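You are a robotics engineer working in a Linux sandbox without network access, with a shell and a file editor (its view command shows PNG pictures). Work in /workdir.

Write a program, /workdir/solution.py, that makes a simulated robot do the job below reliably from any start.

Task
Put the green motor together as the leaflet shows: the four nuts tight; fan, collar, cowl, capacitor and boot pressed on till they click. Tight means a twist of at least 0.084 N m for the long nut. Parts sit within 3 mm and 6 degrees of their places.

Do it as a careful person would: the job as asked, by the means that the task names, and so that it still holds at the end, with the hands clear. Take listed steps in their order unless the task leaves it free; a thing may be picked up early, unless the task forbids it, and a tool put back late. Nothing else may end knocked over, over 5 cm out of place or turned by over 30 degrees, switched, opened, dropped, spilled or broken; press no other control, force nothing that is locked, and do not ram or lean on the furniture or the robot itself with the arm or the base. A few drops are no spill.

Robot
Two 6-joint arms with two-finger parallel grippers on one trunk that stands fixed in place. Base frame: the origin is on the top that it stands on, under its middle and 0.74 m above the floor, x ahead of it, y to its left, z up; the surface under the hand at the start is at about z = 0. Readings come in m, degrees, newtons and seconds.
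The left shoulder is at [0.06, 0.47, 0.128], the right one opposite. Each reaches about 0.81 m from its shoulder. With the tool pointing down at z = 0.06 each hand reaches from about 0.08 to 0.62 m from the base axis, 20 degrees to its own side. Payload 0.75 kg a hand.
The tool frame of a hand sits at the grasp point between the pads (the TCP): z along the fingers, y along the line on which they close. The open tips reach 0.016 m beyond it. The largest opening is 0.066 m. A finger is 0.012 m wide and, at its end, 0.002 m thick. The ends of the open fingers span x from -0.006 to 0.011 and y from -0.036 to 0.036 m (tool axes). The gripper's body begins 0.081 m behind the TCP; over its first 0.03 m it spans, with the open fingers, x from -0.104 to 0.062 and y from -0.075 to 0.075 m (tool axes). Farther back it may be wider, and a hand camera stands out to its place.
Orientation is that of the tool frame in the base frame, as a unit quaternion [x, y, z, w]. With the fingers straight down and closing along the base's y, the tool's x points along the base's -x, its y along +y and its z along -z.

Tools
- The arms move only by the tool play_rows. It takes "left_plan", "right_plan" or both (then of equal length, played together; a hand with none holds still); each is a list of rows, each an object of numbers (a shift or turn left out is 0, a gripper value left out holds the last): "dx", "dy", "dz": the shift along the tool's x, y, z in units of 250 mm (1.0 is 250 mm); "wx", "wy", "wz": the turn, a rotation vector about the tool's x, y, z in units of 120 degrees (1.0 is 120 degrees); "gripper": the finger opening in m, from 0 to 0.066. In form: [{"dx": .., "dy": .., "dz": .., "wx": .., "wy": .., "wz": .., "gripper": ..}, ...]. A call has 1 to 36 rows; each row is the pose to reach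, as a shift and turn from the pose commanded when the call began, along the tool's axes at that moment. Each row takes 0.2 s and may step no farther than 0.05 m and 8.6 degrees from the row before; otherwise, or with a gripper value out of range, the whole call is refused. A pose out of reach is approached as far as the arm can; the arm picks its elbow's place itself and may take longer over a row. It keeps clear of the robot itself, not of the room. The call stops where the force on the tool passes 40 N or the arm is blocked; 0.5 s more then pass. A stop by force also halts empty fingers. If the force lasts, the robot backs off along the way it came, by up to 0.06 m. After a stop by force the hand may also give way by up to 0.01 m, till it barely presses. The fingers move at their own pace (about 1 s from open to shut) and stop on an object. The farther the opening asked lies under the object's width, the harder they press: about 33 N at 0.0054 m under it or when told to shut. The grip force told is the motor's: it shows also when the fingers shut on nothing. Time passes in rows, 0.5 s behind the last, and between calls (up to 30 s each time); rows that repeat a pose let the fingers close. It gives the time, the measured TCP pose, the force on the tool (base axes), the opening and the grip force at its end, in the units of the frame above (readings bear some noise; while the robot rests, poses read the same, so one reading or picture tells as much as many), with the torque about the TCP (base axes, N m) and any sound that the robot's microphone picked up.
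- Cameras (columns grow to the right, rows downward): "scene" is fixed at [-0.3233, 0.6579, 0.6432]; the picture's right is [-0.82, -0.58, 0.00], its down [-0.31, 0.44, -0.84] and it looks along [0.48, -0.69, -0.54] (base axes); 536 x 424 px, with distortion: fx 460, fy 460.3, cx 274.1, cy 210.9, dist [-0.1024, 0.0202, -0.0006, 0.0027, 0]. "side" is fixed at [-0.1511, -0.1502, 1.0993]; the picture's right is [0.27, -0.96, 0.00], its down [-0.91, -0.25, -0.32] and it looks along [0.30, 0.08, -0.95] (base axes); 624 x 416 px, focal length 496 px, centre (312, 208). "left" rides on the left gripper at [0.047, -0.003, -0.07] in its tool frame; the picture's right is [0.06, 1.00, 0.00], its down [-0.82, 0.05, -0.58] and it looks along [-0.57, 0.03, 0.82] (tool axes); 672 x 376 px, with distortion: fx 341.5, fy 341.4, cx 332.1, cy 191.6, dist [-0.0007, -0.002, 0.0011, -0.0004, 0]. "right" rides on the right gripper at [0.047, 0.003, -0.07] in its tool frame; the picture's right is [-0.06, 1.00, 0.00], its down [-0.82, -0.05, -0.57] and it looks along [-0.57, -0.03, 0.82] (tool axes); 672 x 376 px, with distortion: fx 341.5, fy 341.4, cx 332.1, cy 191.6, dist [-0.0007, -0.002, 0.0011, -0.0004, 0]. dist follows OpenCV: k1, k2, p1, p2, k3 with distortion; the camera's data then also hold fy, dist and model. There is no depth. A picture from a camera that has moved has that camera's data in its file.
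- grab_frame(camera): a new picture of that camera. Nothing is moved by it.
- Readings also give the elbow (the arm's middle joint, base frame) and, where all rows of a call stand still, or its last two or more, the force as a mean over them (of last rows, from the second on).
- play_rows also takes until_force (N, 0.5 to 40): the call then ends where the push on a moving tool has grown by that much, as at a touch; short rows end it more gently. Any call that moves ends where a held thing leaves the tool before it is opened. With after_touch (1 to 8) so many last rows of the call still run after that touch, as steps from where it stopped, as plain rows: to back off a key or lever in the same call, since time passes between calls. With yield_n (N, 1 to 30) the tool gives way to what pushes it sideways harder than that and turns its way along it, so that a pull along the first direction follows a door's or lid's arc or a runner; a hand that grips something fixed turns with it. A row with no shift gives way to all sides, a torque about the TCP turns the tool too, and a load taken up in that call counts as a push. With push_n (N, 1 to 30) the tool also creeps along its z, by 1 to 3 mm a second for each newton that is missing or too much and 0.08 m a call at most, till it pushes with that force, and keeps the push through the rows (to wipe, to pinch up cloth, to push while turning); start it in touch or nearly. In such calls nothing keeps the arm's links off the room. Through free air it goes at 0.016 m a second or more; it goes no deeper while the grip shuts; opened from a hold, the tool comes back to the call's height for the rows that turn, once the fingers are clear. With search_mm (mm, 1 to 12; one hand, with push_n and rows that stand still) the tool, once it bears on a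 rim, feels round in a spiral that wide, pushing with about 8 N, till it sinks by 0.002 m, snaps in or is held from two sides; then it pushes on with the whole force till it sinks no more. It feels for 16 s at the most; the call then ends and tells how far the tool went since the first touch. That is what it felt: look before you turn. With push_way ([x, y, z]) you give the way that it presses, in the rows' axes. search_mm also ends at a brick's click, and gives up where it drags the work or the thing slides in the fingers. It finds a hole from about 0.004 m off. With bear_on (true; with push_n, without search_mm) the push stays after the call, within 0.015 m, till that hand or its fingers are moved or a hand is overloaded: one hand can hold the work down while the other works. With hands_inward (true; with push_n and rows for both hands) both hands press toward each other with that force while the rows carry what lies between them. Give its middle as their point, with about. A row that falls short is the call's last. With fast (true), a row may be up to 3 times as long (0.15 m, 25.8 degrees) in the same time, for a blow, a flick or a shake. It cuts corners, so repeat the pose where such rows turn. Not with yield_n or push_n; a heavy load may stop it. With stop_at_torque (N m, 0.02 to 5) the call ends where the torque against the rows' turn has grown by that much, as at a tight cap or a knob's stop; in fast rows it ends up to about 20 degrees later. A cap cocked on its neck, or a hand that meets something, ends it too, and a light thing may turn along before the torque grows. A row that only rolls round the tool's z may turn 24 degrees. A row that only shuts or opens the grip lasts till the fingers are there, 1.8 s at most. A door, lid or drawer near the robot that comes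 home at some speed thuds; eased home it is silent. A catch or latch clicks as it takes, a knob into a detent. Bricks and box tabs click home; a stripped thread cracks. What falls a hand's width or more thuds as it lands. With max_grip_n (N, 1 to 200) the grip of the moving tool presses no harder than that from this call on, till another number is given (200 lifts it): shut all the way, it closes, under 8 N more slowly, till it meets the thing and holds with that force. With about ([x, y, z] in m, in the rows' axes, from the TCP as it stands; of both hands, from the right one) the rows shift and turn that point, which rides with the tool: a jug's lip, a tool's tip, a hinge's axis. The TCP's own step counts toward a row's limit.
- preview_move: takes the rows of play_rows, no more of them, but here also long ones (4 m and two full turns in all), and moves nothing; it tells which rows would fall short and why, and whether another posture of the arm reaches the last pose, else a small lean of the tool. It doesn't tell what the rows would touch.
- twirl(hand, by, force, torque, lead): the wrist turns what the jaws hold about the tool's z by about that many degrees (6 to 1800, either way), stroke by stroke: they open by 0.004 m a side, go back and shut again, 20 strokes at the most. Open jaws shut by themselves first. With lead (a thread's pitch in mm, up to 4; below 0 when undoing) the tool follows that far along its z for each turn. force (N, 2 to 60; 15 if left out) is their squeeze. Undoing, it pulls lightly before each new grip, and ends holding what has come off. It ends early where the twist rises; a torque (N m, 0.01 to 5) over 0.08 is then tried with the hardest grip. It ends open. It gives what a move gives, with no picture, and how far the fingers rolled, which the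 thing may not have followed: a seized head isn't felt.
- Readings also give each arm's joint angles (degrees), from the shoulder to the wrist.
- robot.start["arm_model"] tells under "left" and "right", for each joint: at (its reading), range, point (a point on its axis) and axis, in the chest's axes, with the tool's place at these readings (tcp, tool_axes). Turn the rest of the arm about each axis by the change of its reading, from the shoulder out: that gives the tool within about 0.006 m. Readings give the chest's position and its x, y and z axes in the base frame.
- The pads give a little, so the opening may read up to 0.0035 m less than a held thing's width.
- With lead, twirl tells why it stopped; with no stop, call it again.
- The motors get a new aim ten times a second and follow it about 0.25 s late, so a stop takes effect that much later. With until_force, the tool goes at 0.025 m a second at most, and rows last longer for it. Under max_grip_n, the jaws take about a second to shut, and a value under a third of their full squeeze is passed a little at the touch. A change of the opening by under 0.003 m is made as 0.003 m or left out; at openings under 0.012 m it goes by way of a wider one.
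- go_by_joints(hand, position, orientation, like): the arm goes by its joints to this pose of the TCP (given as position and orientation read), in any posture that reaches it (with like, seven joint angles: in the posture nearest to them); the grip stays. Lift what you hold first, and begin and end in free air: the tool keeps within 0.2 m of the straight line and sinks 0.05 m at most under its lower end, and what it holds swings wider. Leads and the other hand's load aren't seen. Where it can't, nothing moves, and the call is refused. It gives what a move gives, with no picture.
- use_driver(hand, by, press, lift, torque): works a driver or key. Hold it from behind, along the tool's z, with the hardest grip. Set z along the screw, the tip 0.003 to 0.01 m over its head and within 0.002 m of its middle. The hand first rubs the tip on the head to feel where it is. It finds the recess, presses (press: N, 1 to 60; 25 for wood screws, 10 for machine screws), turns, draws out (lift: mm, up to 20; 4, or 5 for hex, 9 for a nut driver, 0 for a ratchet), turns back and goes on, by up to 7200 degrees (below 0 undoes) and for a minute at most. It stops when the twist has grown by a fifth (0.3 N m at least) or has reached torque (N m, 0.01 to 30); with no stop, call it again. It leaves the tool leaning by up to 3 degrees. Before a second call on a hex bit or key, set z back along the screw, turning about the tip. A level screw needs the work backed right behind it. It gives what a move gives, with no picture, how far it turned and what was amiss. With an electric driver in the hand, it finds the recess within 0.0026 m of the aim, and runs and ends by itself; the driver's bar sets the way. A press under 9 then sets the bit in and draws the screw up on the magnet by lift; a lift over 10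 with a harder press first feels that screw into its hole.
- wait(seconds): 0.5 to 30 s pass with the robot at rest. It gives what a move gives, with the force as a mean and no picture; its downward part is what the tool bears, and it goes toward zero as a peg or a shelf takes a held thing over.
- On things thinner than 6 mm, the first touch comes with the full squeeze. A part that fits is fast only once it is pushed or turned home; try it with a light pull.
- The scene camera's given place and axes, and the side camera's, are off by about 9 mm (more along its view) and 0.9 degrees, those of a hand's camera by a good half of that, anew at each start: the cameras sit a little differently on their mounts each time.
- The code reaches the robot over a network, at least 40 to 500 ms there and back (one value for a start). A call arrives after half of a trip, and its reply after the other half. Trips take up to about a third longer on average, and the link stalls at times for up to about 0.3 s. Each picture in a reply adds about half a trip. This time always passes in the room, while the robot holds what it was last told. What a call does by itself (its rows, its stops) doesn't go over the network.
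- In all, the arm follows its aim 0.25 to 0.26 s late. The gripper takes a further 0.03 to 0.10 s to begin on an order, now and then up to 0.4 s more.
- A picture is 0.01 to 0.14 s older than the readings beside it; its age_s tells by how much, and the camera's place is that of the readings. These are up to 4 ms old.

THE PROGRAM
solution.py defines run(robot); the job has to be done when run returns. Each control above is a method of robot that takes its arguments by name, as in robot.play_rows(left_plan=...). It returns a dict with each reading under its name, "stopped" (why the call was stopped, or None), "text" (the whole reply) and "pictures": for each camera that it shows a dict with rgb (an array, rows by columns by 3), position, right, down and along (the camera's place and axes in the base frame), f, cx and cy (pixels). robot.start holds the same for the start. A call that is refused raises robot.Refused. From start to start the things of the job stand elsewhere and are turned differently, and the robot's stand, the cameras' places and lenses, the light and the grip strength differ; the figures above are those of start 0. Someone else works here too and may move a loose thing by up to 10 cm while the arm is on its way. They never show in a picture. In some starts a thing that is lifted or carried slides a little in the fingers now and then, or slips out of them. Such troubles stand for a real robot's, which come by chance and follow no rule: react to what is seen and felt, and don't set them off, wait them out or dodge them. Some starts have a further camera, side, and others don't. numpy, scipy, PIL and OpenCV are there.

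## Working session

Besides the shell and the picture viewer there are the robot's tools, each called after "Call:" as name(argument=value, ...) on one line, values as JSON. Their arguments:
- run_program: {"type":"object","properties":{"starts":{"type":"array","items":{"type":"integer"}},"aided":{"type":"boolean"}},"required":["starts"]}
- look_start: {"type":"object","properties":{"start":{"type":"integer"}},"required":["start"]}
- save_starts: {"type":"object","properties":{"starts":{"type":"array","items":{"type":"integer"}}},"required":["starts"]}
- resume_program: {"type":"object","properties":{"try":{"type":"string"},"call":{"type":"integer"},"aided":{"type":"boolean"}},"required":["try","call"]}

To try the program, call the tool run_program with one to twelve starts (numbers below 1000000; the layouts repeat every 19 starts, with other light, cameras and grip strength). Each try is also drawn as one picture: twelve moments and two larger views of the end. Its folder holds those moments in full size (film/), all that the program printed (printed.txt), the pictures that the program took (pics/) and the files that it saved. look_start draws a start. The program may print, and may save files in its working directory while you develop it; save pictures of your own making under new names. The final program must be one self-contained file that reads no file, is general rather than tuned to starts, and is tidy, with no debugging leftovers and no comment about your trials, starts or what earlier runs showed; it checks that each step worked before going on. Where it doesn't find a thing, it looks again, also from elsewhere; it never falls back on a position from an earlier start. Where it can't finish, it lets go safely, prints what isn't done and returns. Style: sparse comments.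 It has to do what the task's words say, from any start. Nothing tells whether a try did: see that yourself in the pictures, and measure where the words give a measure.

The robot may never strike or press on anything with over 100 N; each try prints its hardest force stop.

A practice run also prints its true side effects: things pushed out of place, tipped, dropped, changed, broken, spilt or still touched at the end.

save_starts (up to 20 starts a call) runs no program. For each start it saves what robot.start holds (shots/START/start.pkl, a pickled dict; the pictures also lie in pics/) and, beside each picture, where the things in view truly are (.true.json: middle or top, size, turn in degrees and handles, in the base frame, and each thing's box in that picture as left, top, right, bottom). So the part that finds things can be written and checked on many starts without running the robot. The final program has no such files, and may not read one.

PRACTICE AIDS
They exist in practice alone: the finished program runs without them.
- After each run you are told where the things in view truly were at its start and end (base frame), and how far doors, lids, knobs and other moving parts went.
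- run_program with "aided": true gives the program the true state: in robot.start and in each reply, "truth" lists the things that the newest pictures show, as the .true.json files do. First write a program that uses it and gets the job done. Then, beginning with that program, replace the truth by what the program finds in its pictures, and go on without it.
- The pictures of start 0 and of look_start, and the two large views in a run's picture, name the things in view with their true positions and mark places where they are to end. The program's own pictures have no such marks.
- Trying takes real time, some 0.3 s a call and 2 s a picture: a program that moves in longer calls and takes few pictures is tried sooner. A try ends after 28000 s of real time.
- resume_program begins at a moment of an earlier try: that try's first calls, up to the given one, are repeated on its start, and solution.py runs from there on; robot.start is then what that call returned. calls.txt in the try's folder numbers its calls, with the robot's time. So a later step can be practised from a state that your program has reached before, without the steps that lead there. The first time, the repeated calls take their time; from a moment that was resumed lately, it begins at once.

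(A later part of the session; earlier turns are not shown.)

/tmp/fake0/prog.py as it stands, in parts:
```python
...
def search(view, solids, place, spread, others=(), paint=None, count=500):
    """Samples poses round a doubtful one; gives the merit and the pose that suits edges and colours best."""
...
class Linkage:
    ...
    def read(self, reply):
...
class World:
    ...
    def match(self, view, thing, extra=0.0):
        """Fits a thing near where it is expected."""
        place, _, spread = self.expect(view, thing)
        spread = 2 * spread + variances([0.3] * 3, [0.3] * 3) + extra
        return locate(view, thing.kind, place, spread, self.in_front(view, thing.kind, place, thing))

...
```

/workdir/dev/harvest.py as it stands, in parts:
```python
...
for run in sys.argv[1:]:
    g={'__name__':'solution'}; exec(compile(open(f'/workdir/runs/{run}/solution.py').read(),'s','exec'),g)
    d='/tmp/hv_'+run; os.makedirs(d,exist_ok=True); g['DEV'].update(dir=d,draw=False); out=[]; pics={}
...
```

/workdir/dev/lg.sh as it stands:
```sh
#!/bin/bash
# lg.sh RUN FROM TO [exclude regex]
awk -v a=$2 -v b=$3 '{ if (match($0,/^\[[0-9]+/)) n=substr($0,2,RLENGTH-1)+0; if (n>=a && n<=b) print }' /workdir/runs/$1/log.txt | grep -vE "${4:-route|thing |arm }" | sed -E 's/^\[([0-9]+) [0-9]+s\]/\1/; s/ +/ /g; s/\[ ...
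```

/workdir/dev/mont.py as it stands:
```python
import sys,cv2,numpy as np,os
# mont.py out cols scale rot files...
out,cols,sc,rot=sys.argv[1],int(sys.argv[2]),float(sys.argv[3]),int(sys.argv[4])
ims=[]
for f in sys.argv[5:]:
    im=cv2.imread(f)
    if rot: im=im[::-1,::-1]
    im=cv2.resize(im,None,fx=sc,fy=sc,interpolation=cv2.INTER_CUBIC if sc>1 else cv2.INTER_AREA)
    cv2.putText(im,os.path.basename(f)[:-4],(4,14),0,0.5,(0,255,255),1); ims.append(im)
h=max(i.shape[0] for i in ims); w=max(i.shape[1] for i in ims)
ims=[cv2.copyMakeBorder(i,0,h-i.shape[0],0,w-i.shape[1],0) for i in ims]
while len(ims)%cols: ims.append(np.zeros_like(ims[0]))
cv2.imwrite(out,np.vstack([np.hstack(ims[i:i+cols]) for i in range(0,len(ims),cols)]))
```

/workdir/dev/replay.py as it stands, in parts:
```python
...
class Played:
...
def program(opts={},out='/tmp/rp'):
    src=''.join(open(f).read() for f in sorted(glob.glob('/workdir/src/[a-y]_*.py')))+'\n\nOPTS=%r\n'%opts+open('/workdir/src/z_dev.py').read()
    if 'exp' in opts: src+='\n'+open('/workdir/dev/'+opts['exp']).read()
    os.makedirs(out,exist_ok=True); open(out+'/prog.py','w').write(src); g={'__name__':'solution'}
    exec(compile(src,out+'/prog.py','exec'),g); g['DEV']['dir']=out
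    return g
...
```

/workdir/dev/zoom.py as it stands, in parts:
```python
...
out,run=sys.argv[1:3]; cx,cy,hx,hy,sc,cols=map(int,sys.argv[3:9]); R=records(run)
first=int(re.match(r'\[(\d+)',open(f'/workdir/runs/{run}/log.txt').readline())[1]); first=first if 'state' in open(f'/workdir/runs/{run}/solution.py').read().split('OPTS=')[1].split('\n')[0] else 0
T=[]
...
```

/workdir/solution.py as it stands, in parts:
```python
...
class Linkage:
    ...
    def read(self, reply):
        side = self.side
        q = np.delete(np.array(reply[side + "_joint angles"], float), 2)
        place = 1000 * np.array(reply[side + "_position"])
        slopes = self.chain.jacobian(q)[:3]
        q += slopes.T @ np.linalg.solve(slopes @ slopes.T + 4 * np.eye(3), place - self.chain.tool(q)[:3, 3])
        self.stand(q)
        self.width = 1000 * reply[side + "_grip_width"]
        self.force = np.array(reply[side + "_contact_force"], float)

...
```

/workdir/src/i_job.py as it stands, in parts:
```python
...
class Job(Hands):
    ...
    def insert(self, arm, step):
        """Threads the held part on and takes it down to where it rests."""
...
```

Call:
run_program(starts=[0,1,2,3,4,5,6,7,8,9,10,11], aided=true)

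```text
start 0: the program ran to its end; ended at 1505 s after 659 calls; force stops 4, the hardest at 50 N; side effects: none; picture: runs/018_start0/film.png
truly, at the start (base frame, m): cleaned rotor middle [0.18, 0.155, 0.091], turned -90.0 degrees; white grease slinger middle [0.033, 0.115, 0.004], turned -114.0 degrees; sealed motor bearing middle [0.105, 0.096, 0.004], turned -101.0 degrees; green end shield middle [0.226, 0.321, 0.012], turned -85.0 degrees; black dust seal middle [-0.016, -0.101, 0.004], turned -105.0 degrees; brass spacer middle [-0.076, -0.132, 0.004], turned -65.0 degrees; long nut middle [0.143, 0.234, 0.007], turned -99.0 degrees; long nut middle [0.044, 0.288, 0.007], turned -93.0 degrees; long nut middle [-0.03, 0.096, 0.007], turned -67.0 degrees; long nut middle [0.091, 0.324, 0.007], turned -66.0 degrees; yellow cooling fan middle [0.087, -0.143, 0.011], turned -81.0 degrees; red fan collar middle [0.011, -0.345, 0.005], turned -126.0 degrees; black fan cowl middle [0.232, -0.315, 0.034], turned -112.0 degrees; white motor capacitor middle [0.208, -0.155, 0.028], turned -60.0 degrees; blue capacitor boot middle [0.083, -0.271, 0.008], turned -61.0 degrees; winding wire coil middle [0.5, -0.4, 0.009], turned -70.0 degrees
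truly, at the end (base frame, m): cleaned rotor middle [0.14, -0.02, 0.097], turned -100.0 degrees; white grease slinger middle [0.14, -0.02, 0.11], turned -148.0 degrees; sealed motor bearing middle [0.14, -0.02, 0.118], turned -141.0 degrees; green end shield middle [0.14, -0.02, 0.118], turned 180.0 degrees; black dust seal middle [0.14, -0.018, 0.179], turned -130.0 degrees; brass spacer middle [-0.076, -0.132, 0.004], turned -65.0 degrees; long nut middle [0.1, 0.02, 0.122], turned -49.0 degrees; long nut middle [0.18, -0.06, 0.122], turned -101.0 degrees; long nut middle [0.1, -0.06, 0.122], turned 65.0 degrees; long nut middle [0.18, 0.02, 0.122], turned -14.0 degrees; yellow cooling fan middle [0.087, -0.143, 0.011], turned -81.0 degrees; red fan collar middle [0.011, -0.345, 0.005], turned -126.0 degrees; black fan cowl middle [0.232, -0.315, 0.034], turned -112.0 degrees; white motor capacitor middle [0.208, -0.155, 0.028], turned -60.0 degrees; blue capacitor boot middle [0.083, -0.271, 0.008], turned -61.0 degrees; winding wire coil middle [0.5, -0.4, 0.009], turned -70.0 degrees
Stopped: the dust seal was not found
Not done: dust seal, spacer, fan, collar, cowl, capacitor, boot

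start 1: the simulator could not run this start; take another

start 2: the simulator could not run this start; take another

start 3: the program ran to its end; ended at 1412 s after 585 calls; force stops 0; side effects: none; picture: runs/018_start3/film.png
truly, at the start (base frame, m): cleaned rotor middle [0.23, 0.155, 0.091], turned -90.0 degrees; white grease slinger middle [0.132, 0.089, 0.004], turned -59.0 degrees; sealed motor bearing middle [0.047, 0.075, 0.004], turned -68.0 degrees; green end shield middle [0.325, 0.285, 0.012], turned -113.0 degrees; black dust seal middle [0.131, -0.221, 0.004], turned -89.0 degrees; long nut middle [0.005, 0.161, 0.007], turned -99.0 degrees; long nut middle [0.018, 0.293, 0.007], turned -61.0 degrees; long nut middle [0.184, 0.101, 0.007], turned -71.0 degrees; long nut middle [0.174, 0.224, 0.007], turned -73.0 degrees; yellow cooling fan middle [0.133, -0.13, 0.011], turned -94.0 degrees; red fan collar middle [0.022, -0.28, 0.005], turned -98.0 degrees; black fan cowl middle [0.292, -0.288, 0.034], turned -96.0 degrees; white motor capacitor middle [0.249, -0.13, 0.028], turned -66.0 degrees; blue capacitor boot middle [0.156, -0.332, 0.008], turned -87.0 degrees; stripped grey stator middle [0.56, 0.44, 0.024], turned -70.0 degrees; scrap tray middle [0.22, 0.65, 0.013], turned -90.0 degrees
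truly, at the end (base frame, m): cleaned rotor middle [0.19, -0.02, 0.097], turned -111.0 degrees; white grease slinger middle [0.19, -0.02, 0.11], turned -59.0 degrees; sealed motor bearing middle [0.19, -0.02, 0.118], turned -20.0 degrees; green end shield middle [0.19, -0.02, 0.118], turned 180.0 degrees; black dust seal middle [0.19, -0.018, 0.179], turned -92.0 degrees; brass spacer middle [0.176, -0.25, 0.004], turned -58.0 degrees; long nut middle [0.15, -0.06, 0.122], turned -80.0 degrees; long nut middle [0.15, 0.02, 0.122], turned 21.0 degrees; long nut middle [0.23, 0.02, 0.122], turned -40.0 degrees; yellow cooling fan middle [0.133, -0.13, 0.011], turned -94.0 degrees; red fan collar middle [0.022, -0.28, 0.005], turned -98.0 degrees; black fan cowl middle [0.292, -0.288, 0.034], turned -96.0 degrees; white motor capacitor middle [0.249, -0.13, 0.028], turned -66.0 degrees; blue capacitor boot middle [0.156, -0.332, 0.008], turned -87.0 degrees; motor leaflet middle [0.468, -0.057, 0.133], turned -90.0 degrees; winding wire coil middle [0.55, -0.4, 0.009], turned -70.0 degrees
Stopped: the dust seal was not found
Not done: dust seal, spacer, fan, collar, cowl, capacitor, boot

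start 4: the simulator could not run this start; take another

start 5: the simulator could not run this start; take another

start 6: the program ran to its end; ended at 1636 s after 806 calls; force stops 0; side effects: none; picture: runs/018_start6/film.png
truly, at the start (base frame, m): cleaned rotor middle [0.23, 0.155, 0.091], turned -90.0 degrees; white grease slinger middle [0.086, 0.028, 0.004], turned -81.0 degrees; sealed motor bearing middle [0.178, 0.095, 0.004], turned -102.0 degrees; green end shield middle [0.202, 0.315, 0.012], turned -96.0 degrees; black dust seal middle [0.026, -0.167, 0.004], turned -130.0 degrees; brass spacer middle [0.135, -0.207, 0.004], turned -56.0 degrees; long nut middle [0.04, 0.087, 0.007], turned -77.0 degrees; long nut middle [0.056, 0.172, 0.007], turned -97.0 degrees; long nut middle [0.019, 0.173, 0.007], turned -126.0 degrees; long nut middle [0.102, 0.206, 0.007], turned -74.0 degrees; yellow cooling fan middle [0.264, -0.229, 0.011], turned -108.0 degrees; red fan collar middle [0.187, -0.215, 0.005], turned -79.0 degrees; black fan cowl middle [0.241, -0.36, 0.034], turned -53.0 degrees; white motor capacitor middle [0.124, -0.131, 0.028], turned -116.0 degrees; blue capacitor boot middle [0.139, -0.3, 0.008], turned -115.0 degrees; winding wire coil middle [0.55, -0.4, 0.009], turned -70.0 degrees
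truly, at the end (base frame, m): cleaned rotor middle [0.19, -0.02, 0.097], turned -111.0 degrees; white grease slinger middle [0.19, -0.02, 0.11], turned -53.0 degrees; sealed motor bearing middle [0.19, -0.02, 0.118], turned -68.0 degrees; green end shield middle [0.19, -0.02, 0.118], turned -90.0 degrees; black dust seal middle [0.19, -0.02, 0.134], turned -122.0 degrees; brass spacer middle [0.19, -0.02, 0.142], turned -69.0 degrees; long nut middle [0.23, -0.06, 0.122], turned -82.0 degrees; long nut middle [0.23, 0.02, 0.122], turned -42.0 degrees; long nut middle [0.15, -0.06, 0.122], turned -141.0 degrees; long nut middle [0.15, 0.02, 0.122], turned 29.0 degrees; yellow cooling fan middle [0.19, -0.02, 0.158], turned -88.0 degrees; red fan collar middle [0.19, -0.02, 0.173], turned -67.0 degrees; black fan cowl middle [0.19, -0.02, 0.149], turned -13.0 degrees; white motor capacitor middle [0.19, -0.094, 0.082], turned -137.0 degrees; blue capacitor boot middle [0.19, -0.094, 0.107], turned -88.0 degrees; motor leaflet middle [0.436, -0.05, 0.133], turned -88.0 degrees
The motor is put together.

start 7: the simulator could not run this start; take another

start 8: the simulator could not run this start; take another

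start 9: the simulator could not run this start; take another

start 10: the simulator could not run this start; take another

start 11: the program ran to its end; ended at 1180 s after 440 calls; force stops 1, the hardest at 50 N; side effects: none; picture: runs/018_start11/film.png
truly, at the start (base frame, m): cleaned rotor middle [0.18, 0.155, 0.091], turned -90.0 degrees; white grease slinger middle [0.022, 0.137, 0.004], turned -82.0 degrees; sealed motor bearing middle [-0.059, 0.143, 0.004], turned -118.0 degrees; green end shield middle [0.293, 0.247, 0.012], turned -100.0 degrees; black dust seal middle [-0.071, -0.07, 0.004], turned -57.0 degrees; brass spacer middle [0.096, -0.234, 0.004], turned -94.0 degrees; long nut middle [0.184, 0.101, 0.007], turned -101.0 degrees; long nut middle [-0.034, 0.268, 0.007], turned -70.0 degrees; long nut middle [0.138, 0.232, 0.007], turned -70.0 degrees; long nut middle [0.119, 0.326, 0.007], turned -51.0 degrees; yellow cooling fan middle [0.018, -0.11, 0.011], turned -63.0 degrees; red fan collar middle [-0.074, -0.256, 0.005], turned -69.0 degrees; black fan cowl middle [0.204, -0.323, 0.034], turned -74.0 degrees; white motor capacitor middle [0.237, -0.133, 0.028], turned -98.0 degrees; blue capacitor boot middle [0.219, -0.205, 0.008], turned -120.0 degrees; stripped grey stator middle [0.51, 0.44, 0.024], turned -70.0 degrees
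truly, at the end (base frame, m): cleaned rotor middle [0.14, -0.02, 0.097], turned -99.0 degrees; white grease slinger middle [0.14, -0.019, 0.11], turned -84.0 degrees; sealed motor bearing middle [0.14, -0.02, 0.118], turned -86.0 degrees; green end shield middle [0.14, -0.02, 0.118], turned 180.0 degrees; black dust seal middle [-0.071, -0.07, 0.004], turned -57.0 degrees; brass spacer middle [0.096, -0.234, 0.004], turned -94.0 degrees; long nut middle [0.196, 0.096, 0.007], turned -82.0 degrees; long nut middle [0.18, -0.06, 0.122], turned -41.0 degrees; long nut middle [0.1, 0.02, 0.122], turned 11.0 degrees; long nut middle [0.1, -0.06, 0.122], turned -22.0 degrees; yellow cooling fan middle [0.018, -0.11, 0.011], turned -63.0 degrees; red fan collar middle [-0.074, -0.256, 0.005], turned -69.0 degrees; black fan cowl middle [0.204, -0.323, 0.034], turned -74.0 degrees; white motor capacitor middle [0.237, -0.133, 0.028], turned -98.0 degrees; blue capacitor boot middle [0.219, -0.205, 0.008], turned -120.0 degrees; winding wire coil middle [0.5, -0.4, 0.009], turned -70.0 degrees
Stopped: the nut was not found
Not done: nut, dust seal, spacer, fan, collar, cowl, capacitor, boot
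```

```bash
cd /workdir; ls -d runs/018*; for d in runs/018*; do echo $d $(ls $d | wc -l) $(tail -1 $d/log.txt 2>/dev/null | cut -c1-150); done; free -m; nproc; dmesg 2>/dev/null | tail -5
```

```text
runs/018_start0
runs/018_start1
runs/018_start10
runs/018_start11
runs/018_start2
runs/018_start3
runs/018_start4
runs/018_start5
runs/018_start6
runs/018_start7
runs/018_start8
runs/018_start9
runs/018_start0 37 [659 1505s] END cpu 237 real 5939
runs/018_start1 6 [26 50s] found slinger [-126.26 364.98] 0.7 0.91
runs/018_start10 6 [26 50s] view 19 left cup 0.80/0.5/0.0 | earing 0.89/0.5/1.0
runs/018_start11 30 [440 1180s] END cpu 231 real 4734
runs/018_start2 6 [26 45s] view 8 right cup 0.75/1.0/0.0
runs/018_start3 38 [585 1412s] END cpu 233 real 5455
runs/018_start4 6 [26 45s] found bearing [79.22 68.89] 0.84 0.96
runs/018_start5 6 [26 46s] view 12 right rotor 0.73/0.7/1.0 | block 0.94/0.5/0.8 s12 | cup 0.61/0.5/0.0 | linger 0.83/0.8/1.0
runs/018_start6 56 [806 1636s] END cpu 221 real 6494
runs/018_start7 6 [26 50s] found bearing [36.54 87.13] 0.71 0.5
runs/018_start8 6 [26 47s] found spacer [ -60.9 -121.08] 0.85 0.95
runs/018_start9 6 [26 46s] leaflet 308.0 95.0 -6.0 77.01
               total        used        free      shared  buff/cache   available
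Mem:            3984         358        3250          13         600        3626
Swap:              0           0           0
2
```

```bash
cd /workdir; export OMP_NUM_THREADS=1 OPENBLAS_NUM_THREADS=1; cat > /tmp/mem.py <<'EOF'
import sys,pickle,resource
sys.path.insert(0,'/workdir/dev')
from replay import program,Played
import replay
def records(run,n=27):
    f=open(f'/workdir/runs/{run}/rec.pkl','rb'); return [pickle.load(f) for _ in range(n)]
replay.records=records
rss=lambda: resource.getrusage(resource.RUSAGE_SELF).ru_maxrss//1024
g=program({},'/tmp/rp'); print('loaded',rss()); P=Played('018_start6'); g['run'](P); print('after survey',rss())
EOF
python /tmp/mem.py; tail -1 /tmp/rp/log.txt
cat > dev/sm.py <<'EOF'
"""sm.py RUNPREFIX: one block per run with troubles and oddities."""
import sys,glob,re
for d in sorted(glob.glob('/workdir/runs/%s*'%sys.argv[1]),key=lambda d:(d.split('_start')[0],int(d.split('start')[-1]))):
    try: L=open(d+'/log.txt').read().splitlines()
    except OSError: continue
    out=[];last=None
    for l in L:
        m=re.match(r'\[(\d+) \d+s\] (.*)',l)
        if not m: continue
        n,t=m.groups(); w=t.split()
        if t.startswith('TROUBLE'): s='!'+t[8:].replace('the ','')
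        elif t.startswith('stopped'): s='STOP '+re.sub(r'\s+',' ',t[8:70])
        elif t.startswith(('relay','drag','REFUSED','Traceback')): s=t[:5].upper()
        elif t.startswith('reply') and ('thud' in t or 'pop' in t or 'crack' in t): s=re.search(r"'heard': '([^']*)'",t).group(1)
        elif t.startswith('reply') and 'snap' in t: s='snap'
        elif t.startswith('push') and last=='snap': out[-1]='snap@'+w[1]; last=None; continue
        elif t.startswith('END'): s=l
        else: continue
        if s!=last: out.append(n+':'+s if s!='snap' and not t.startswith('END') else s)
        last=s
    print(d.split('/')[-1],' | '.join(out))
EOF
python dev/sm.py 018 | grep '|'
```

```text
loaded 82
after survey 407
[27 45s] END cpu 24 real 24
018_start0 122:!end shield is not in fingers as it should be | 226:STOP left stopped in row 5 (left hand): the torque grew by the amou | 252:STOP left stopped in row 5 (left hand): the force on the tool passe | 255:STOP left stopped in row 12 (left hand): the force on the tool pass | 256:REFUS | 256:!row 1 steps farther than a row can; nothing moved | 282:STOP left stopped in row 6 (left hand): the force on the tool passe | 343:STOP left stopped in row 5 (left hand): the torque grew by the amou | 360:RELAY | 437:STOP left stopped in row 5 (left hand): the torque grew by the amou | 470:RELAY | 541:STOP left stopped in row 5 (left hand): the torque grew by the amou | 575:STOP right stopped in row 9 (right hand): the held thing left the t | 575:!dust seal has slipped out of fingers | 586:!dust seal is not on its place | 622:!dust seal was not found | [659 1505s] END cpu 237 real 5939
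018_start3 206:STOP left stopped in row 5 (left hand): the torque grew by the amou | 337:STOP left stopped in row 3 (left hand): the torque grew by the amou | 346:RELAY | 426:STOP right stopped in row 2 (right hand): the torque grew by the am | 449:!dust seal cannot be brought to its place | 501:STOP right stopped in row 7 (right hand): the held thing left the t | 501:!dust seal has slipped out of fingers | 513:!dust seal is not on its place | 547:!dust seal was not found | [585 1412s] END cpu 233 real 5455
018_start6 65:STOP left None ["row 3 (row 3: the arm would meet the robot's body; | 65:!hand did not get down to slinger | 66:STOP left None ["row 1 (row 1: the arm would meet the robot's body; | 73:STOP left None ["row 3 (row 3: the arm would meet the robot's body; | 73:!hand did not get down to slinger | 74:STOP left None ["row 1 (row 1: the arm would meet the robot's body; | 81:STOP left None ["row 3 (row 3: the arm would meet the robot's body; | 81:!hand did not get down to slinger | 82:STOP left None ["row 1 (row 1: the arm would meet the robot's body; | 238:STOP left stopped in row 5 (left hand): the torque grew by the amou | 248:RELAY | 257:!no free way for left hand | 334:STOP right stopped in row 5 (right hand): the torque grew by the am | 397:STOP left stopped in row 5 (left hand): the torque grew by the amou | 481:!dust seal cannot be brought to its place | snap@20 | snap@29 | 649:!cowl was not where it had been | snap@25 | snap@29 | snap@25 | [806 1636s] END cpu 221 real 6494
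018_start11 193:STOP left stopped in row 5 (left hand): the torque grew by the amou | 218:STOP left stopped in row 6 (left hand): the force on the tool passe | 267:STOP left stopped in row 5 (left hand): the torque grew by the amou | 357:DRAG  | 404:!nut was not found | [440 1180s] END cpu 231 real 4734
```

```bash
cd /workdir; dev/lg.sh 018_start0 555 590 'route|thing |arm |preview|view |=====' 150; echo; dev/lg.sh 018_start3 440 513 'route|thing |arm |preview|view |=====|settle' 150
```

```text
556 settle 0 [-0.47 -1.43 -0.89 -0.18 -0.17 0.1]
557 settle 1 [0.61 -1.46 -0.85 0.01 -0.4 0.03]
558 settle 2 [0.3 0.18 -0.25 0.44 -0.07 -0.41]
559 settle 0 [0.69 0.25 -0.08 0.47 -0.05 -0.46]
560 closed dust seal 18.0 2.7 [5.68 -0.73 20.14]
562 feel dust seal 0.5 0.7 0.97 [-1.25 4.65 -1.69 1.53 0.66 -0.23]
562 feel dust seal 1.2 0.72 0.97 [-1.37 5.17 -1.98 1.98 0.96 -0.89]
562 feel dust seal 3.5 0.73 0.97 [-1.38 5.32 -2.06 2.08 0.93 -0.82]
562 deliver 3.76 250 [79.24 -1.03 98.74 0.64 52.84 -1.01]
564 feel dust seal 0.5 0.76 0.99 [-0.84 4.59 -2.74 1.29 0.55 -0.23]
567 feel dust seal 0.5 0.76 0.99 [-0.85 4.65 -2.76 1.36 0.63 -0.28]
568 settle 0 [-0.51 -0.16 -0.24 0.37 0.01 0.18]
569 settle 1 [-0.42 0.3 0.2 0.46 -0. 0.18]
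570 settle 2 [-0.42 0.28 0.1 0.46 -0. 0.18]
571 settle 3 [-0.41 0.21 -0.04 0.44 -0. 0.17]
572 feel dust seal 0.5 0.77 0.99 [-0.85 4.51 -2.68 1.28 0.62 -0.28]
572 settle 0 [-0.47 0.02 -0.43 0.43 -0.02 0.2]
572 truth black dust seal [140, -20, 188] z [0.184, 0.192] yaw -124.0 tilt 1 
573 gate 179.0 foot 174.71 off [0.6 1.47 -0.48] [-0.6 -0.4 2.9]
574 feel dust seal 0.5 0.22 0.97 [1.11 -1.88 -1.76 -0.34 -0.16 -0.01]
574 feel dust seal 1.2 0.21 0.98 [0.78 -7.26 0.91 -0.36 3.91 -6.33]
574 feel dust seal 3.5 0.52 1.0 [-0.42 9.28 -6.68 -22.96 -4.5 1.31]
574 truth black dust seal [140, -18, 179] z [0.17, 0.188] yaw -129.0 tilt 24 
575 TROUBLE the dust seal has slipped out of the fingers
580 along dust seal 0.3 175.65 None 129.98
582 along dust seal 0.25 173.96 None 130.45
584 along dust seal 0.35 174.2 None 130.92
586 along dust seal 0.35 175.79 None 131.4
586 TROUBLE the dust seal is not on its place
586 seek ['dust seal'] left [196.81 94.02 215.] 715.8
589 seek ['dust seal'] right [83.53 -201.13 215.] 459.6

440 plan dust seal right 3.71 [127.78 -221.1 -0.07] tilt 0.07 [74.71 -1.98 137.01 -0.04 44.9 3.88]
447 closed dust seal 18.6 4.0 [2.84 -1.1 17.33]
449 feel dust seal 0.5 0.58 1.0 [0.53 1.69 -0.44 0.39 -0.49 0.01]
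449 feel dust seal 1.2 0.59 1.0 [0.6 1.71 -0.48 0.49 -0.42 0.1]
449 feel dust seal 3.5 0.59 1.0 [0.6 1.85 -0.68 0.74 -0.62 0.14]
449 TROUBLE the dust seal cannot be brought to its place
452 feel dust seal 0.5 0.57 1.0 [0.57 1.49 -2.9 0.32 -0.65 0.]
452 feel dust seal 1.2 0.57 1.0 [0.59 1.56 -2.99 0.52 -0.73 0.06]
452 feel dust seal 3.5 0.57 1.0 [0.59 1.57 -3. 0.54 -0.74 0.05]
455 feel dust seal 0.5 0.64 1.0 [0.48 1.33 -2.55 0.38 -0.84 0.01]
455 feel dust seal 1.2 0.63 1.0 [0.52 1.43 -2.7 0.68 -0.98 0.09]
455 feel dust seal 3.5 0.62 1.0 [0.55 1.47 -2.78 0.73 -0.97 0.07]
467 plan dust seal right 3.86 [89.52 -239.99 -0.] tilt 0.0 [82.62 -6.33 142.12 -0. 44.21 2.45]
474 closed dust seal 18.2 2.8 [3.57 -0.43 17.15]
476 feel dust seal 0.5 0.56 1.0 [0.23 0.99 -0.79 0.33 -0.91 -0.01]
476 feel dust seal 1.2 0.58 1.0 [0.27 1.08 -0.91 0.6 -1.02 -0.23]
476 feel dust seal 3.5 0.58 1.0 [0.27 1.06 -0.89 0.57 -0.98 -0.22]
476 deliver 3.88 0 [73.85 24.12 59.26 -0.19 96.87 4.28]
478 feel dust seal 0.5 0.5 1.0 [0.49 1.02 -2.05 0.07 -0.56 -0.01]
478 feel dust seal 1.2 0.5 1.0 [0.69 1.4 -2.72 0.62 -0.65 -0.09]
478 feel dust seal 3.5 0.51 1.0 [0.7 1.43 -2.77 0.69 -0.67 -0.09]
481 feel dust seal 0.5 0.46 1.0 [0.77 0.96 -2.27 0.46 0.28 0.01]
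481 feel dust seal 1.2 0.47 1.0 [0.57 1.22 -2.52 0.45 -0.67 -0.13]
481 feel dust seal 3.5 0.48 1.0 [0.79 1.14 -2.53 0.72 0.1 0.1]
485 feel dust seal 0.5 0.46 1.0 [0.39 1.05 -2.15 0.29 0.3 0.01]
485 feel dust seal 1.2 0.45 1.0 [0.4 1.02 -2.11 0.5 0.37 0.14]
485 feel dust seal 3.5 0.45 1.0 [0.4 1.02 -2.1 0.46 0.38 0.14]
485 truth black dust seal [189, -20, 188] z [0.184, 0.193] yaw -92.0 tilt 0 
486 gate 179.0 foot 176.34 off [0.63 0.33 -1.09] [-0.7 -2.8 3.]
487 feel dust seal 0.5 0.54 1.0 [0.48 1.17 -1.49 -0.82 0.1 0.]
487 feel dust seal 1.2 0.56 1.0 [0.41 1.04 -1.32 -1.43 0.31 -0.04]
487 feel dust seal 3.5 0.57 1.0 [0.41 1.03 -1.29 -1.47 0.3 -0.05]
487 truth black dust seal [189, -19, 181] z [0.176, 0.187] yaw -92.0 tilt 7 
489 feel dust seal 0.5 0.54 1.0 [0.55 1.22 -2.54 -0.93 0.16 -0.]
489 feel dust seal 1.2 0.53 1.0 [0.49 1.06 -2.28 -1.42 0.3 -0.05]
489 feel dust seal 3.5 0.53 1.0 [0.49 1.06 -2.28 -1.47 0.31 -0.05]
492 feel dust seal 0.5 0.51 1.0 [0.53 1.19 -2.71 -0.97 0.11 -0.]
492 feel dust seal 1.2 0.51 1.0 [0.47 1.05 -2.52 -1.65 0.25 -0.08]
492 feel dust seal 3.5 0.51 1.0 [0.46 1.02 -2.47 -1.72 0.28 -0.09]
492 truth black dust seal [189, -20, 187] z [0.181, 0.192] yaw -92.0 tilt 7 
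493 gate 179.0 foot 176.56 off [-0.19 -0.26 -1.09] [-1.1 -3.1 3.5]
494 feel dust seal 0.5 0.48 1.0 [0.34 1.06 -1.97 0.15 -0.22 -0.]
494 feel dust seal 1.2 0.49 1.0 [0.38 1.14 -2.07 0.49 -0.37 -0.03]
494 feel dust seal 3.5 0.5 1.0 [0.39 1.15 -2.09 0.57 -0.39 -0.03]
494 truth black dust seal [189, -19, 181] z [0.176, 0.186] yaw -93.0 tilt 6 
496 feel dust seal 0.5 0.48 1.0 [0.51 1.01 -1.96 0.71 -0.68 -0.01]
496 feel dust seal 1.2 0.49 1.0 [0.56 1.11 -2.12 1.27 -0.8 -0.08]
496 feel dust seal 3.5 0.48 1.0 [0.57 1.15 -2.18 1.34 -0.84 -0.09]
498 feel dust seal 0.5 0.45 1.0 [0.43 0.97 -1.9 0.66 -0.6 -0.]
498 feel dust seal 1.2 0.44 1.0 [0.48 1.1 -2.07 1.41 -0.76 -0.05]
498 feel dust seal 3.5 0.46 1.0 [0.5 1.12 -2.12 1.42 -0.81 -0.07]
498 truth black dust seal [189, -20, 189] z [0.184, 0.194] yaw -93.0 tilt 5 
499 gate 179.0 foot 174.52 off [0.67 1.29 -1.08] [-0.4 -3.4 3.6]
500 feel dust seal 0.5 0.39 1.0 [0.58 1.27 -1.57 -2.13 0.62 0.]
500 feel dust seal 1.2 0.47 1.0 [0.01 -0.03 0.21 -10.22 3.13 -0.17]
500 feel dust seal 3.5 0.45 1.0 [-0.17 -0.33 0.75 -11.44 3.3 -0.29]
500 truth black dust seal [189, -18, 180] z [0.173, 0.187] yaw -91.0 tilt 18 
501 TROUBLE the dust seal has slipped out of the fingers
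506 along dust seal 0.28 176.32 None 130.59
508 along dust seal 0.41 175.03 None 131.66
511 along dust seal 0.38 175.59 None 132.72
513 along dust seal 0.23 173.4 None 133.78
513 TROUBLE the dust seal is not on its place
513 seek ['dust seal'] right [100.43 -6.67 215.] 775.35
```

```bash
cd /workdir; dev/lg.sh 017_start0 160 178 'route|thing |arm |preview|view |=====|settle' 150 | grep feel; dev/lg.sh 018_start0 226 290 'thing |arm |preview|view |=====|settle|feel|tighten|reply' 170 | head -50; echo; dev/lg.sh 018_start11 208 226 'thing |arm |preview|view |=====|settle|feel|reply' 170
```

```text
162 feel dust seal 0.5 0.83 0.97 [-0.69 0.31 -0.53 0.54 0.29 -0.07]
164 feel dust seal 0.5 0.83 0.99 [-0.08 0.34 -0.19 0.43 0.31 -0.18]
167 feel dust seal 0.5 0.85 0.99 [-0.08 0.43 -0.24 0.5 0.29 -0.15]
174 feel dust seal 0.5 0.83 0.99 [-0.08 0.26 -0.14 0.41 0.31 -0.17]
176 feel dust seal 0.5 0.85 1.0 [-0.11 0.75 -0.41 0.15 0.26 -0.17]
226 stopped left stopped in row 5 (left hand): the torque grew by the amount asked; the commanded pose is now the measured one []
226 stroke 17 False 115.0 12.2 -0.16 [-0.6 -0.2 -0.9]
234 checked nut 0.81 1.0 [0.24 0.04 -0.12 0.09 0.44 -139.26]
234 truth long nut [100, 20, 122] z [0.115, 0.129] yaw -49.0 tilt 0 
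240 plan nut left 6.75 [47.81 285.6 -0.01] tilt 0.01 [93.71 -16.61 151.15 -0.01 45.46 29.7]
240 route 217.49 0 0 18 [(18.959278106689453), 30.0]
247 closed nut 11.9 33.3 [-0.32 -0.04 22.77]
249 deliver 5.35 300 [77.21 45.49 31.59 0.02 103.38 16.36]
249 route 57.26 0 0 18 [30.0, (7.372526291973114)]
252 stopped left stopped in row 5 (left hand): the force on the tool passed its limit at 50 N (the readings are from after the stop); the commanded pose is now the measur
253 stopped left stopped in row 5 (left hand): the force on the tool passed its limit at 47 N (the readings are from after the stop); the commanded pose is now the measur
255 stopped left stopped in row 12 (left hand): the force on the tool passed its limit at 41 N (the readings are from after the stop); the commanded pose is now the measu
259 route 81.12 70 0 18 [(25.103515797951438), (19.552536010742188)]
270 plan nut left 6.15 [76.04 119.74 0.] tilt 0.01 [87.3 11.31 117.59 -0. 51.09 67.05]
270 route 55.77 0 0 18 [(18.940532684326172), (19.289466857910156)]
277 closed nut 11.9 32.8 [0.42 0.04 22.62]
279 deliver 5.29 290 [77.24 45.62 31.48 -0.03 103.34 6.54]
279 route 86.64 0 70 18 [(18.535858154296875), (9.860327222015385)]
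282 stopped left stopped in row 6 (left hand): the force on the tool passed its limit at 50 N (the readings are from after the stop); the commanded pose is now the measur

213 closed nut 12.0 33.3 [0.44 0.82 22.71]
215 deliver 5.01 350 [77.95 43.8 34.69 0.04 101.99 8.01]
215 route 57.78 0 140 18 [30.0, (9.606470245801926)]
218 stopped left stopped in row 6 (left hand): the force on the tool passed its limit at 50 N (the readings are from after the stop); the commanded pose is now the measur
```

```bash
cd /workdir; cat > dev/calls.py <<'EOF'
"""calls.py RUN A B: requests and replies."""
import sys,pickle,numpy as np
np.set_printoptions(precision=1,suppress=True,linewidth=200)
run,a,b=sys.argv[1],int(sys.argv[2]),int(sys.argv[3]); f=open(f'/workdir/runs/{run}/rec.pkl','rb'); pickle.load(f)
import re
first=int(re.match(r'\[(\d+)',open(f'/workdir/runs/{run}/log.txt').readline()).group(1)) if 'state' in open(f'/workdir/runs/{run}/solution.py').read().split('OPTS=')[1].split('\n')[0] else 0
for i in range(first+1,b+1):
    n,k,d=pickle.load(f)
    if i<a: continue
    side=next((s for s in('left','right') if s+'_plan' in k),k.get('hand',k.get('camera')))
    rows=k.get(f'{side}_plan'); s=''
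    if rows: r=rows[-1]; s='%d rows last %s g%s'%(len(rows),np.array([r[c] for c in('dx','dy','dz','wx','wy','wz')])*np.repeat([250,120],3),r.get('gripper'))
    if isinstance(d,dict) and f'{side}_position' in d: s+=' -> p%s q%s F%s w%.1f %s'%(1000*np.array(d[side+'_position']),np.delete(d[side+'_joint angles'],2),np.array(d[side+'_contact_force']),1000*d[side+'_grip_width'],(d['stopped'] or '')[:70])
    print(i,n[:4],side[0],s)
EOF
python dev/calls.py 018_start0 249 256; python dev/calls.py 018_start11 216 221; python dev/mont.py v/a.png 2 0.45 0 runs/018_start0/o/251.jpg runs/018_start0/o/254.jpg runs/018_start11/o/217.jpg runs/018_start0/o/281.jpg
```

```text
249 grab l 
250 play l 14 rows last [-291.5  -29.4  -99.5   -1.2    1.1   -3.7] gNone -> p[147.5  10.9 163.8] q[80.7 23.1 70.3 -3.5 88.  20.1] F[-1.7  3.4 -1.1] w11.9 
251 grab l 
252 play l 10 rows last [-77.8   0.1   0.5  -0.2   0.2  -1. ] gNone -> p[150.7   3.1 165.5] q[80.4 28.4 61.5 -3.4 95.7 18.2] F[0.6 1.4 5.5] w11.9 stopped in row 5 (left hand): the force on the tool passed its limit a
253 play l 12 rows last [-72.7   4.1  -6.6   1.5  -5.3  -2.5] gNone -> p[150.5  -0.1 171.8] q[80.5 30.6 56.7 -3.3 99.9 17.4] F[-0.5 -0.9  5.1] w11.9 stopped in row 5 (left hand): the force on the tool passed its limit a
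254 grab l 
255 play l 29 rows last [-71.    5.7   2.9   1.8  -6.8  -3. ] gNone -> p[149.5  -6.3 181.3] q[ 80.5  31.9  52.6  -2.8 102.2  16.9] F[0.3 0.1 3.2] w11.9 stopped in row 12 (left hand): the force on the tool passed its limit 
256 play l 1 rows last [-65.1  12.7  15.2   1.5  -8.4  -3.8] gNone
216 play l 18 rows last [-227.3  225.8  -98.7   -2.1    0.1  -30.4] gNone -> p[149.1   8.9 161.1] q[79.  21.9 72.6  0.  84.5 11.2] F[ 0.   3.5 -1.4] w12.0 
217 grab l 
218 play l 10 rows last [-78.9  -2.7   1.7  -0.2   0.   -0.2] gNone -> p[152.   -2.3 162. ] q[79.  27.5 63.4  0.  92.1  9.5] F[ 0.6 -1.2  4.6] w12.0 stopped in row 6 (left hand): the force on the tool passed its limit a
219 play l 12 rows last [-71.4   1.3  -8.2   0.9  -5.7  -2.6] gNone -> p[175.7 -68.8 168. ] q[78.  42.6 36.2 -0.2 98.4 10.9] F[-1.3  7.1 -1.6] w12.0 
220 grab l 
221 play l 8 rows last [ 3.   0.5 12.4 -0.2  1.   0.5] gNone -> p[176.2 -68.4 150.4] q[77.9 42.8 39.2 -0.3 96.2 11. ] F[ 1.  -5.5  0.9] w12.0 
```

View /workdir/v/a.png

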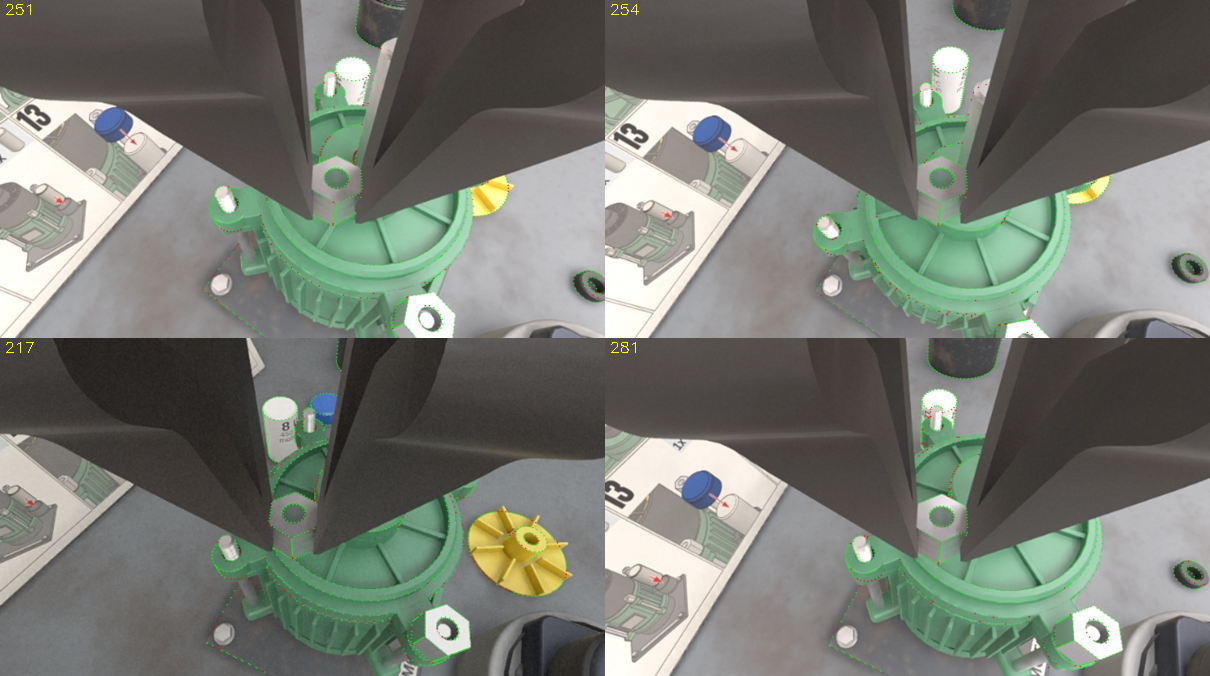

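```bash
cd /workdir; dev/lg.sh 018_start0 119 128 'thing |arm |preview|=====|settle|reply' 170; echo; dev/lg.sh 018_start6 58 66 'thing |arm |preview|=====|settle|reply|view' 260;  dev/lg.sh 018_start6 82 95 'thing |arm |preview|=====|settle|reply|view|feel' 200; echo; dev/lg.sh 018_start6 248 262 'thing |arm |preview|=====|settle|reply|feel' 170; echo;  dev/lg.sh 018_start6 645 655 'thing |arm |preview|=====|settle|reply|feel' 170; echo; dev/lg.sh 018_start11 350 375 'thing |arm |preview|=====|settle|reply|feel' 200; python dev/mont.py v/a.png 2 0.45 0 runs/018_start0/o/122.jpg $(ls runs/018_start11/o/3[56]*.jpg | tail -5)
```

```text
120 feel end shield 0.5 0.78 1.0 [-0.13 0.41 0.46 0.15 -0.02 0.05]
120 view 120 left 
120 deliver 2.37 270 [80.29 32.39 44.07 0.36 103.48 29.87]
120 route 125.57 70 0 18 [(27.70642852783203), (10.013242235997648)]
122 feel end shield 0.5 0.2 0.97 [0.52 -0.43 -1.37 -1.5 -1.11 1.32]
122 feel end shield 1.2 0.31 0.99 [2.63 -2.83 -2.83 -8.93 -7.42 1.22]
122 feel end shield 3.5 0.42 0.98 [5.4 -5.74 -6.57 -11.52 -11.07 6.8]
122 view 122 left cowl 0.82/0.8/1.0
122 TROUBLE the end shield is not in the fingers as it should be
125 feel end shield 0.5 0.19 0.97 [0.41 -0.31 -1.14 -1.18 -1.06 1.33]
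125 feel end shield 1.2 0.32 0.99 [2.73 -2.69 -2.75 -8.73 -7.78 1.65]
125 feel end shield 3.5 0.44 0.97 [5.4 -5.82 -6.68 -11.47 -11.02 6.76]
125 view 125 left cowl 0.72/0.8/1.0
125 route 96.7 140 70 18 [(26.195333087706743), 30.0]
127 feel end shield 0.5 0.49 1.0 [-0.66 0.56 1.08 0.71 1.65 -0.48]
127 feel end shield 1.2 0.76 1.0 [-0.31 -0.27 3.44 -3.58 -0.13 0.01]
127 view 127 left nut 0.85/0.7/1.0

60 checked rotor 0.84 1.0 [-0.1 -0.22 0.07 -0.24 -0.06 -110.23]
60 truth cleaned rotor [190, -20, 97] z [0.014, 0.179] yaw -111.0 tilt 0 
60 plan slinger left 12.13 [80.88 26.45 0.03] tilt 39.99 [82.26 12.87 128.51 90.89 10.64 -103.85]
60 route 244.35 0 0 18 [(16.877506391265392), (20.27314984461212)]
65 TROUBLE the hand did not get down to the slinger
84 plan slinger left 12.1 [80.88 26.41 0.02] tilt 39.89 [78.39 14.12 126.37 79.24 19.34 -102.8]
84 route 30.23 0 0 18 [(8.542116235561373), (18.441162109375)]
91 closed slinger 28.0 32.7 [5.2 -0.28 20.14]
93 deliver 2.77 300 [73.87 3.34 97.37 6.73 40.07 -9.29]
93 route 244.31 0 0 18 [(10.967906818029405), (14.456205368041992)]

248 relay 7.07 left 30.05 [-105. -120.]
248 route 92.09 0 70 18 [(20.374909449968335), 30.0]
250 view 250 left nut 0.86/1.0/1.0
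252 view 252 left nut 0.83/1.0/1.0
254 view 254 left nut 0.84/1.0/1.0
255 closed nut 12.0 33.2 [4.86 -0.41 24.12]
257 view 257 left ousing 0.90/0.3/0.0
257 TROUBLE no free way for the left hand
260 view 260 left ousing 0.85/0.2/0.0
260 route 83.48 0 0 18 [(19.66796875), 30.0]
262 view 262 left ousing 0.83/0.3/0.0 | acitor 0.92/0.7/1.0

646 view 646 right fan 0.81/0.6/1.0 | block 0.94/1.0/1.0 | collar 0.71/0.5/1.0 | nut 0.61/0.8/0.9 | nut 0.60/0.7/0.8
646 checked collar 0.71 1.0 [0.04 -0.24 -0.81 -0.5 0.26 -79.19]
646 truth red fan collar [190, -20, 173] z [0.169, 0.178] yaw -67.0 tilt 0 
647 plan cowl right 0.78 [238.63 -361.89 -0.06] tilt 0.03 [31.18 -19.19 141.05 0.02 58.16 -1.]
647 route 117.94 0 0 18 [30.0, 30.0]
649 view 649 right cowl 0.63/0.7/1.0 X96
649 TROUBLE the cowl was not where it had been
649 seek ['cowl'] right [245.79 -383.36 215.] 1792.34
649 route 117.89 0 0 18 [30.0, 30.0]
651 found cowl [232.8 -360.12] 0.77 0.96
651 view 651 right ousing 0.77/0.3/0.0 | cowl 0.29/1.0/0.9 | acitor 0.83/1.0/1.0 X106
652 plan cowl right 0.86 [232.81 -360.48 -0.01] tilt 0.03 [32.31 -20.13 141.81 0.02 58.29 1.94]
652 route 117.99 0 0 18 [30.0, 30.0]
654 view 654 right cowl 0.73/0.8/1.0

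351 tighten 0.2 -82.3 12.0
352 tighten 0.24 -83.9 12.0
357 view 357 left shield 0.77/0.3/1.0 s9 | fan 0.88/0.6/1.0 | cup 0.81/0.4/0.0 | nut 0.83/1.0/1.0 | nut 0.88/0.9/1.0 | t seal 0.88/1.0/0.9 | spacer 0.79/1.0/1.0
357 checked nut 0.83 1.0 [0.25 0.09 0.24 0.18 0.63 -173.44]
357 truth long nut [180, -60, 122] z [0.115, 0.129] yaw -41.0 tilt 0 
357 truth long nut [100, 20, 122] z [0.115, 0.129] yaw 11.0 tilt 0 
357 truth long nut [100, -60, 122] z [0.115, 0.129] yaw -22.0 tilt 0 
357 drag 2.78 left 20.0 [53.13 -14.24 0.]
357 route 197.01 0 70 18 [(14.70947265625), (23.92730712890625)]
359 view 359 left block 0.97/0.4/1.0 | nut 0.80/0.6/1.0 | boot 0.66/0.5/0.8
361 view 361 left block 0.96/0.4/1.0 | nut 0.81/0.6/1.0 | boot 0.66/0.5/0.9
368 view 368 left ousing 0.76/0.3/0.0 | acitor 0.84/0.8/1.0 | nut 0.18/1.0/0.8 X0 | boot 0.85/0.5/1.0
368 seek ['nut'] left [196.81 94.02 215.] 2467.86
368 route 79.41 0 0 18 [(23.34870455612421), 30.0]
370 view 370 left ousing 0.72/0.2/0.0 | shield 0.82/0.3/1.0 | block 0.76/0.7/1.0 | acitor 0.97/0.5/1.0 | nut 0.37/1.0/0.7 X0
370 seek ['nut'] left [174.58 155.1 215.] 785.64
370 route 212.88 0 0 18 [30.0, 30.0]
372 view 372 left ousing 0.80/0.3/0.0 | shield 0.78/0.5/1.0 | block 0.97/1.0/1.0 | acitor 0.96/0.6/0.0 | nut 0.38/1.0/0.7 X0
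372 seek ['nut'] left [219.04 32.94 215.] 334.16
372 route 215.0 0 0 18 [30.0, 30.0]
374 view 374 left ousing 0.73/0.2/0.0 | shield 0.77/0.2/0.0 s11 | block 0.95/0.5/1.0 | acitor 0.94/0.8/1.0 | nut 0.78/0.9/1.0 | boot 0.94/1.0/1.0 | nut 0.33/1.0/0.7 X0
374 seek ['nut'] right [130.11 -277.46 215.] 290.17
374 route 213.89 0 0 18 [30.0, 30.0]
375 route 215.0 0 0 18 [30.0, 30.0]
```

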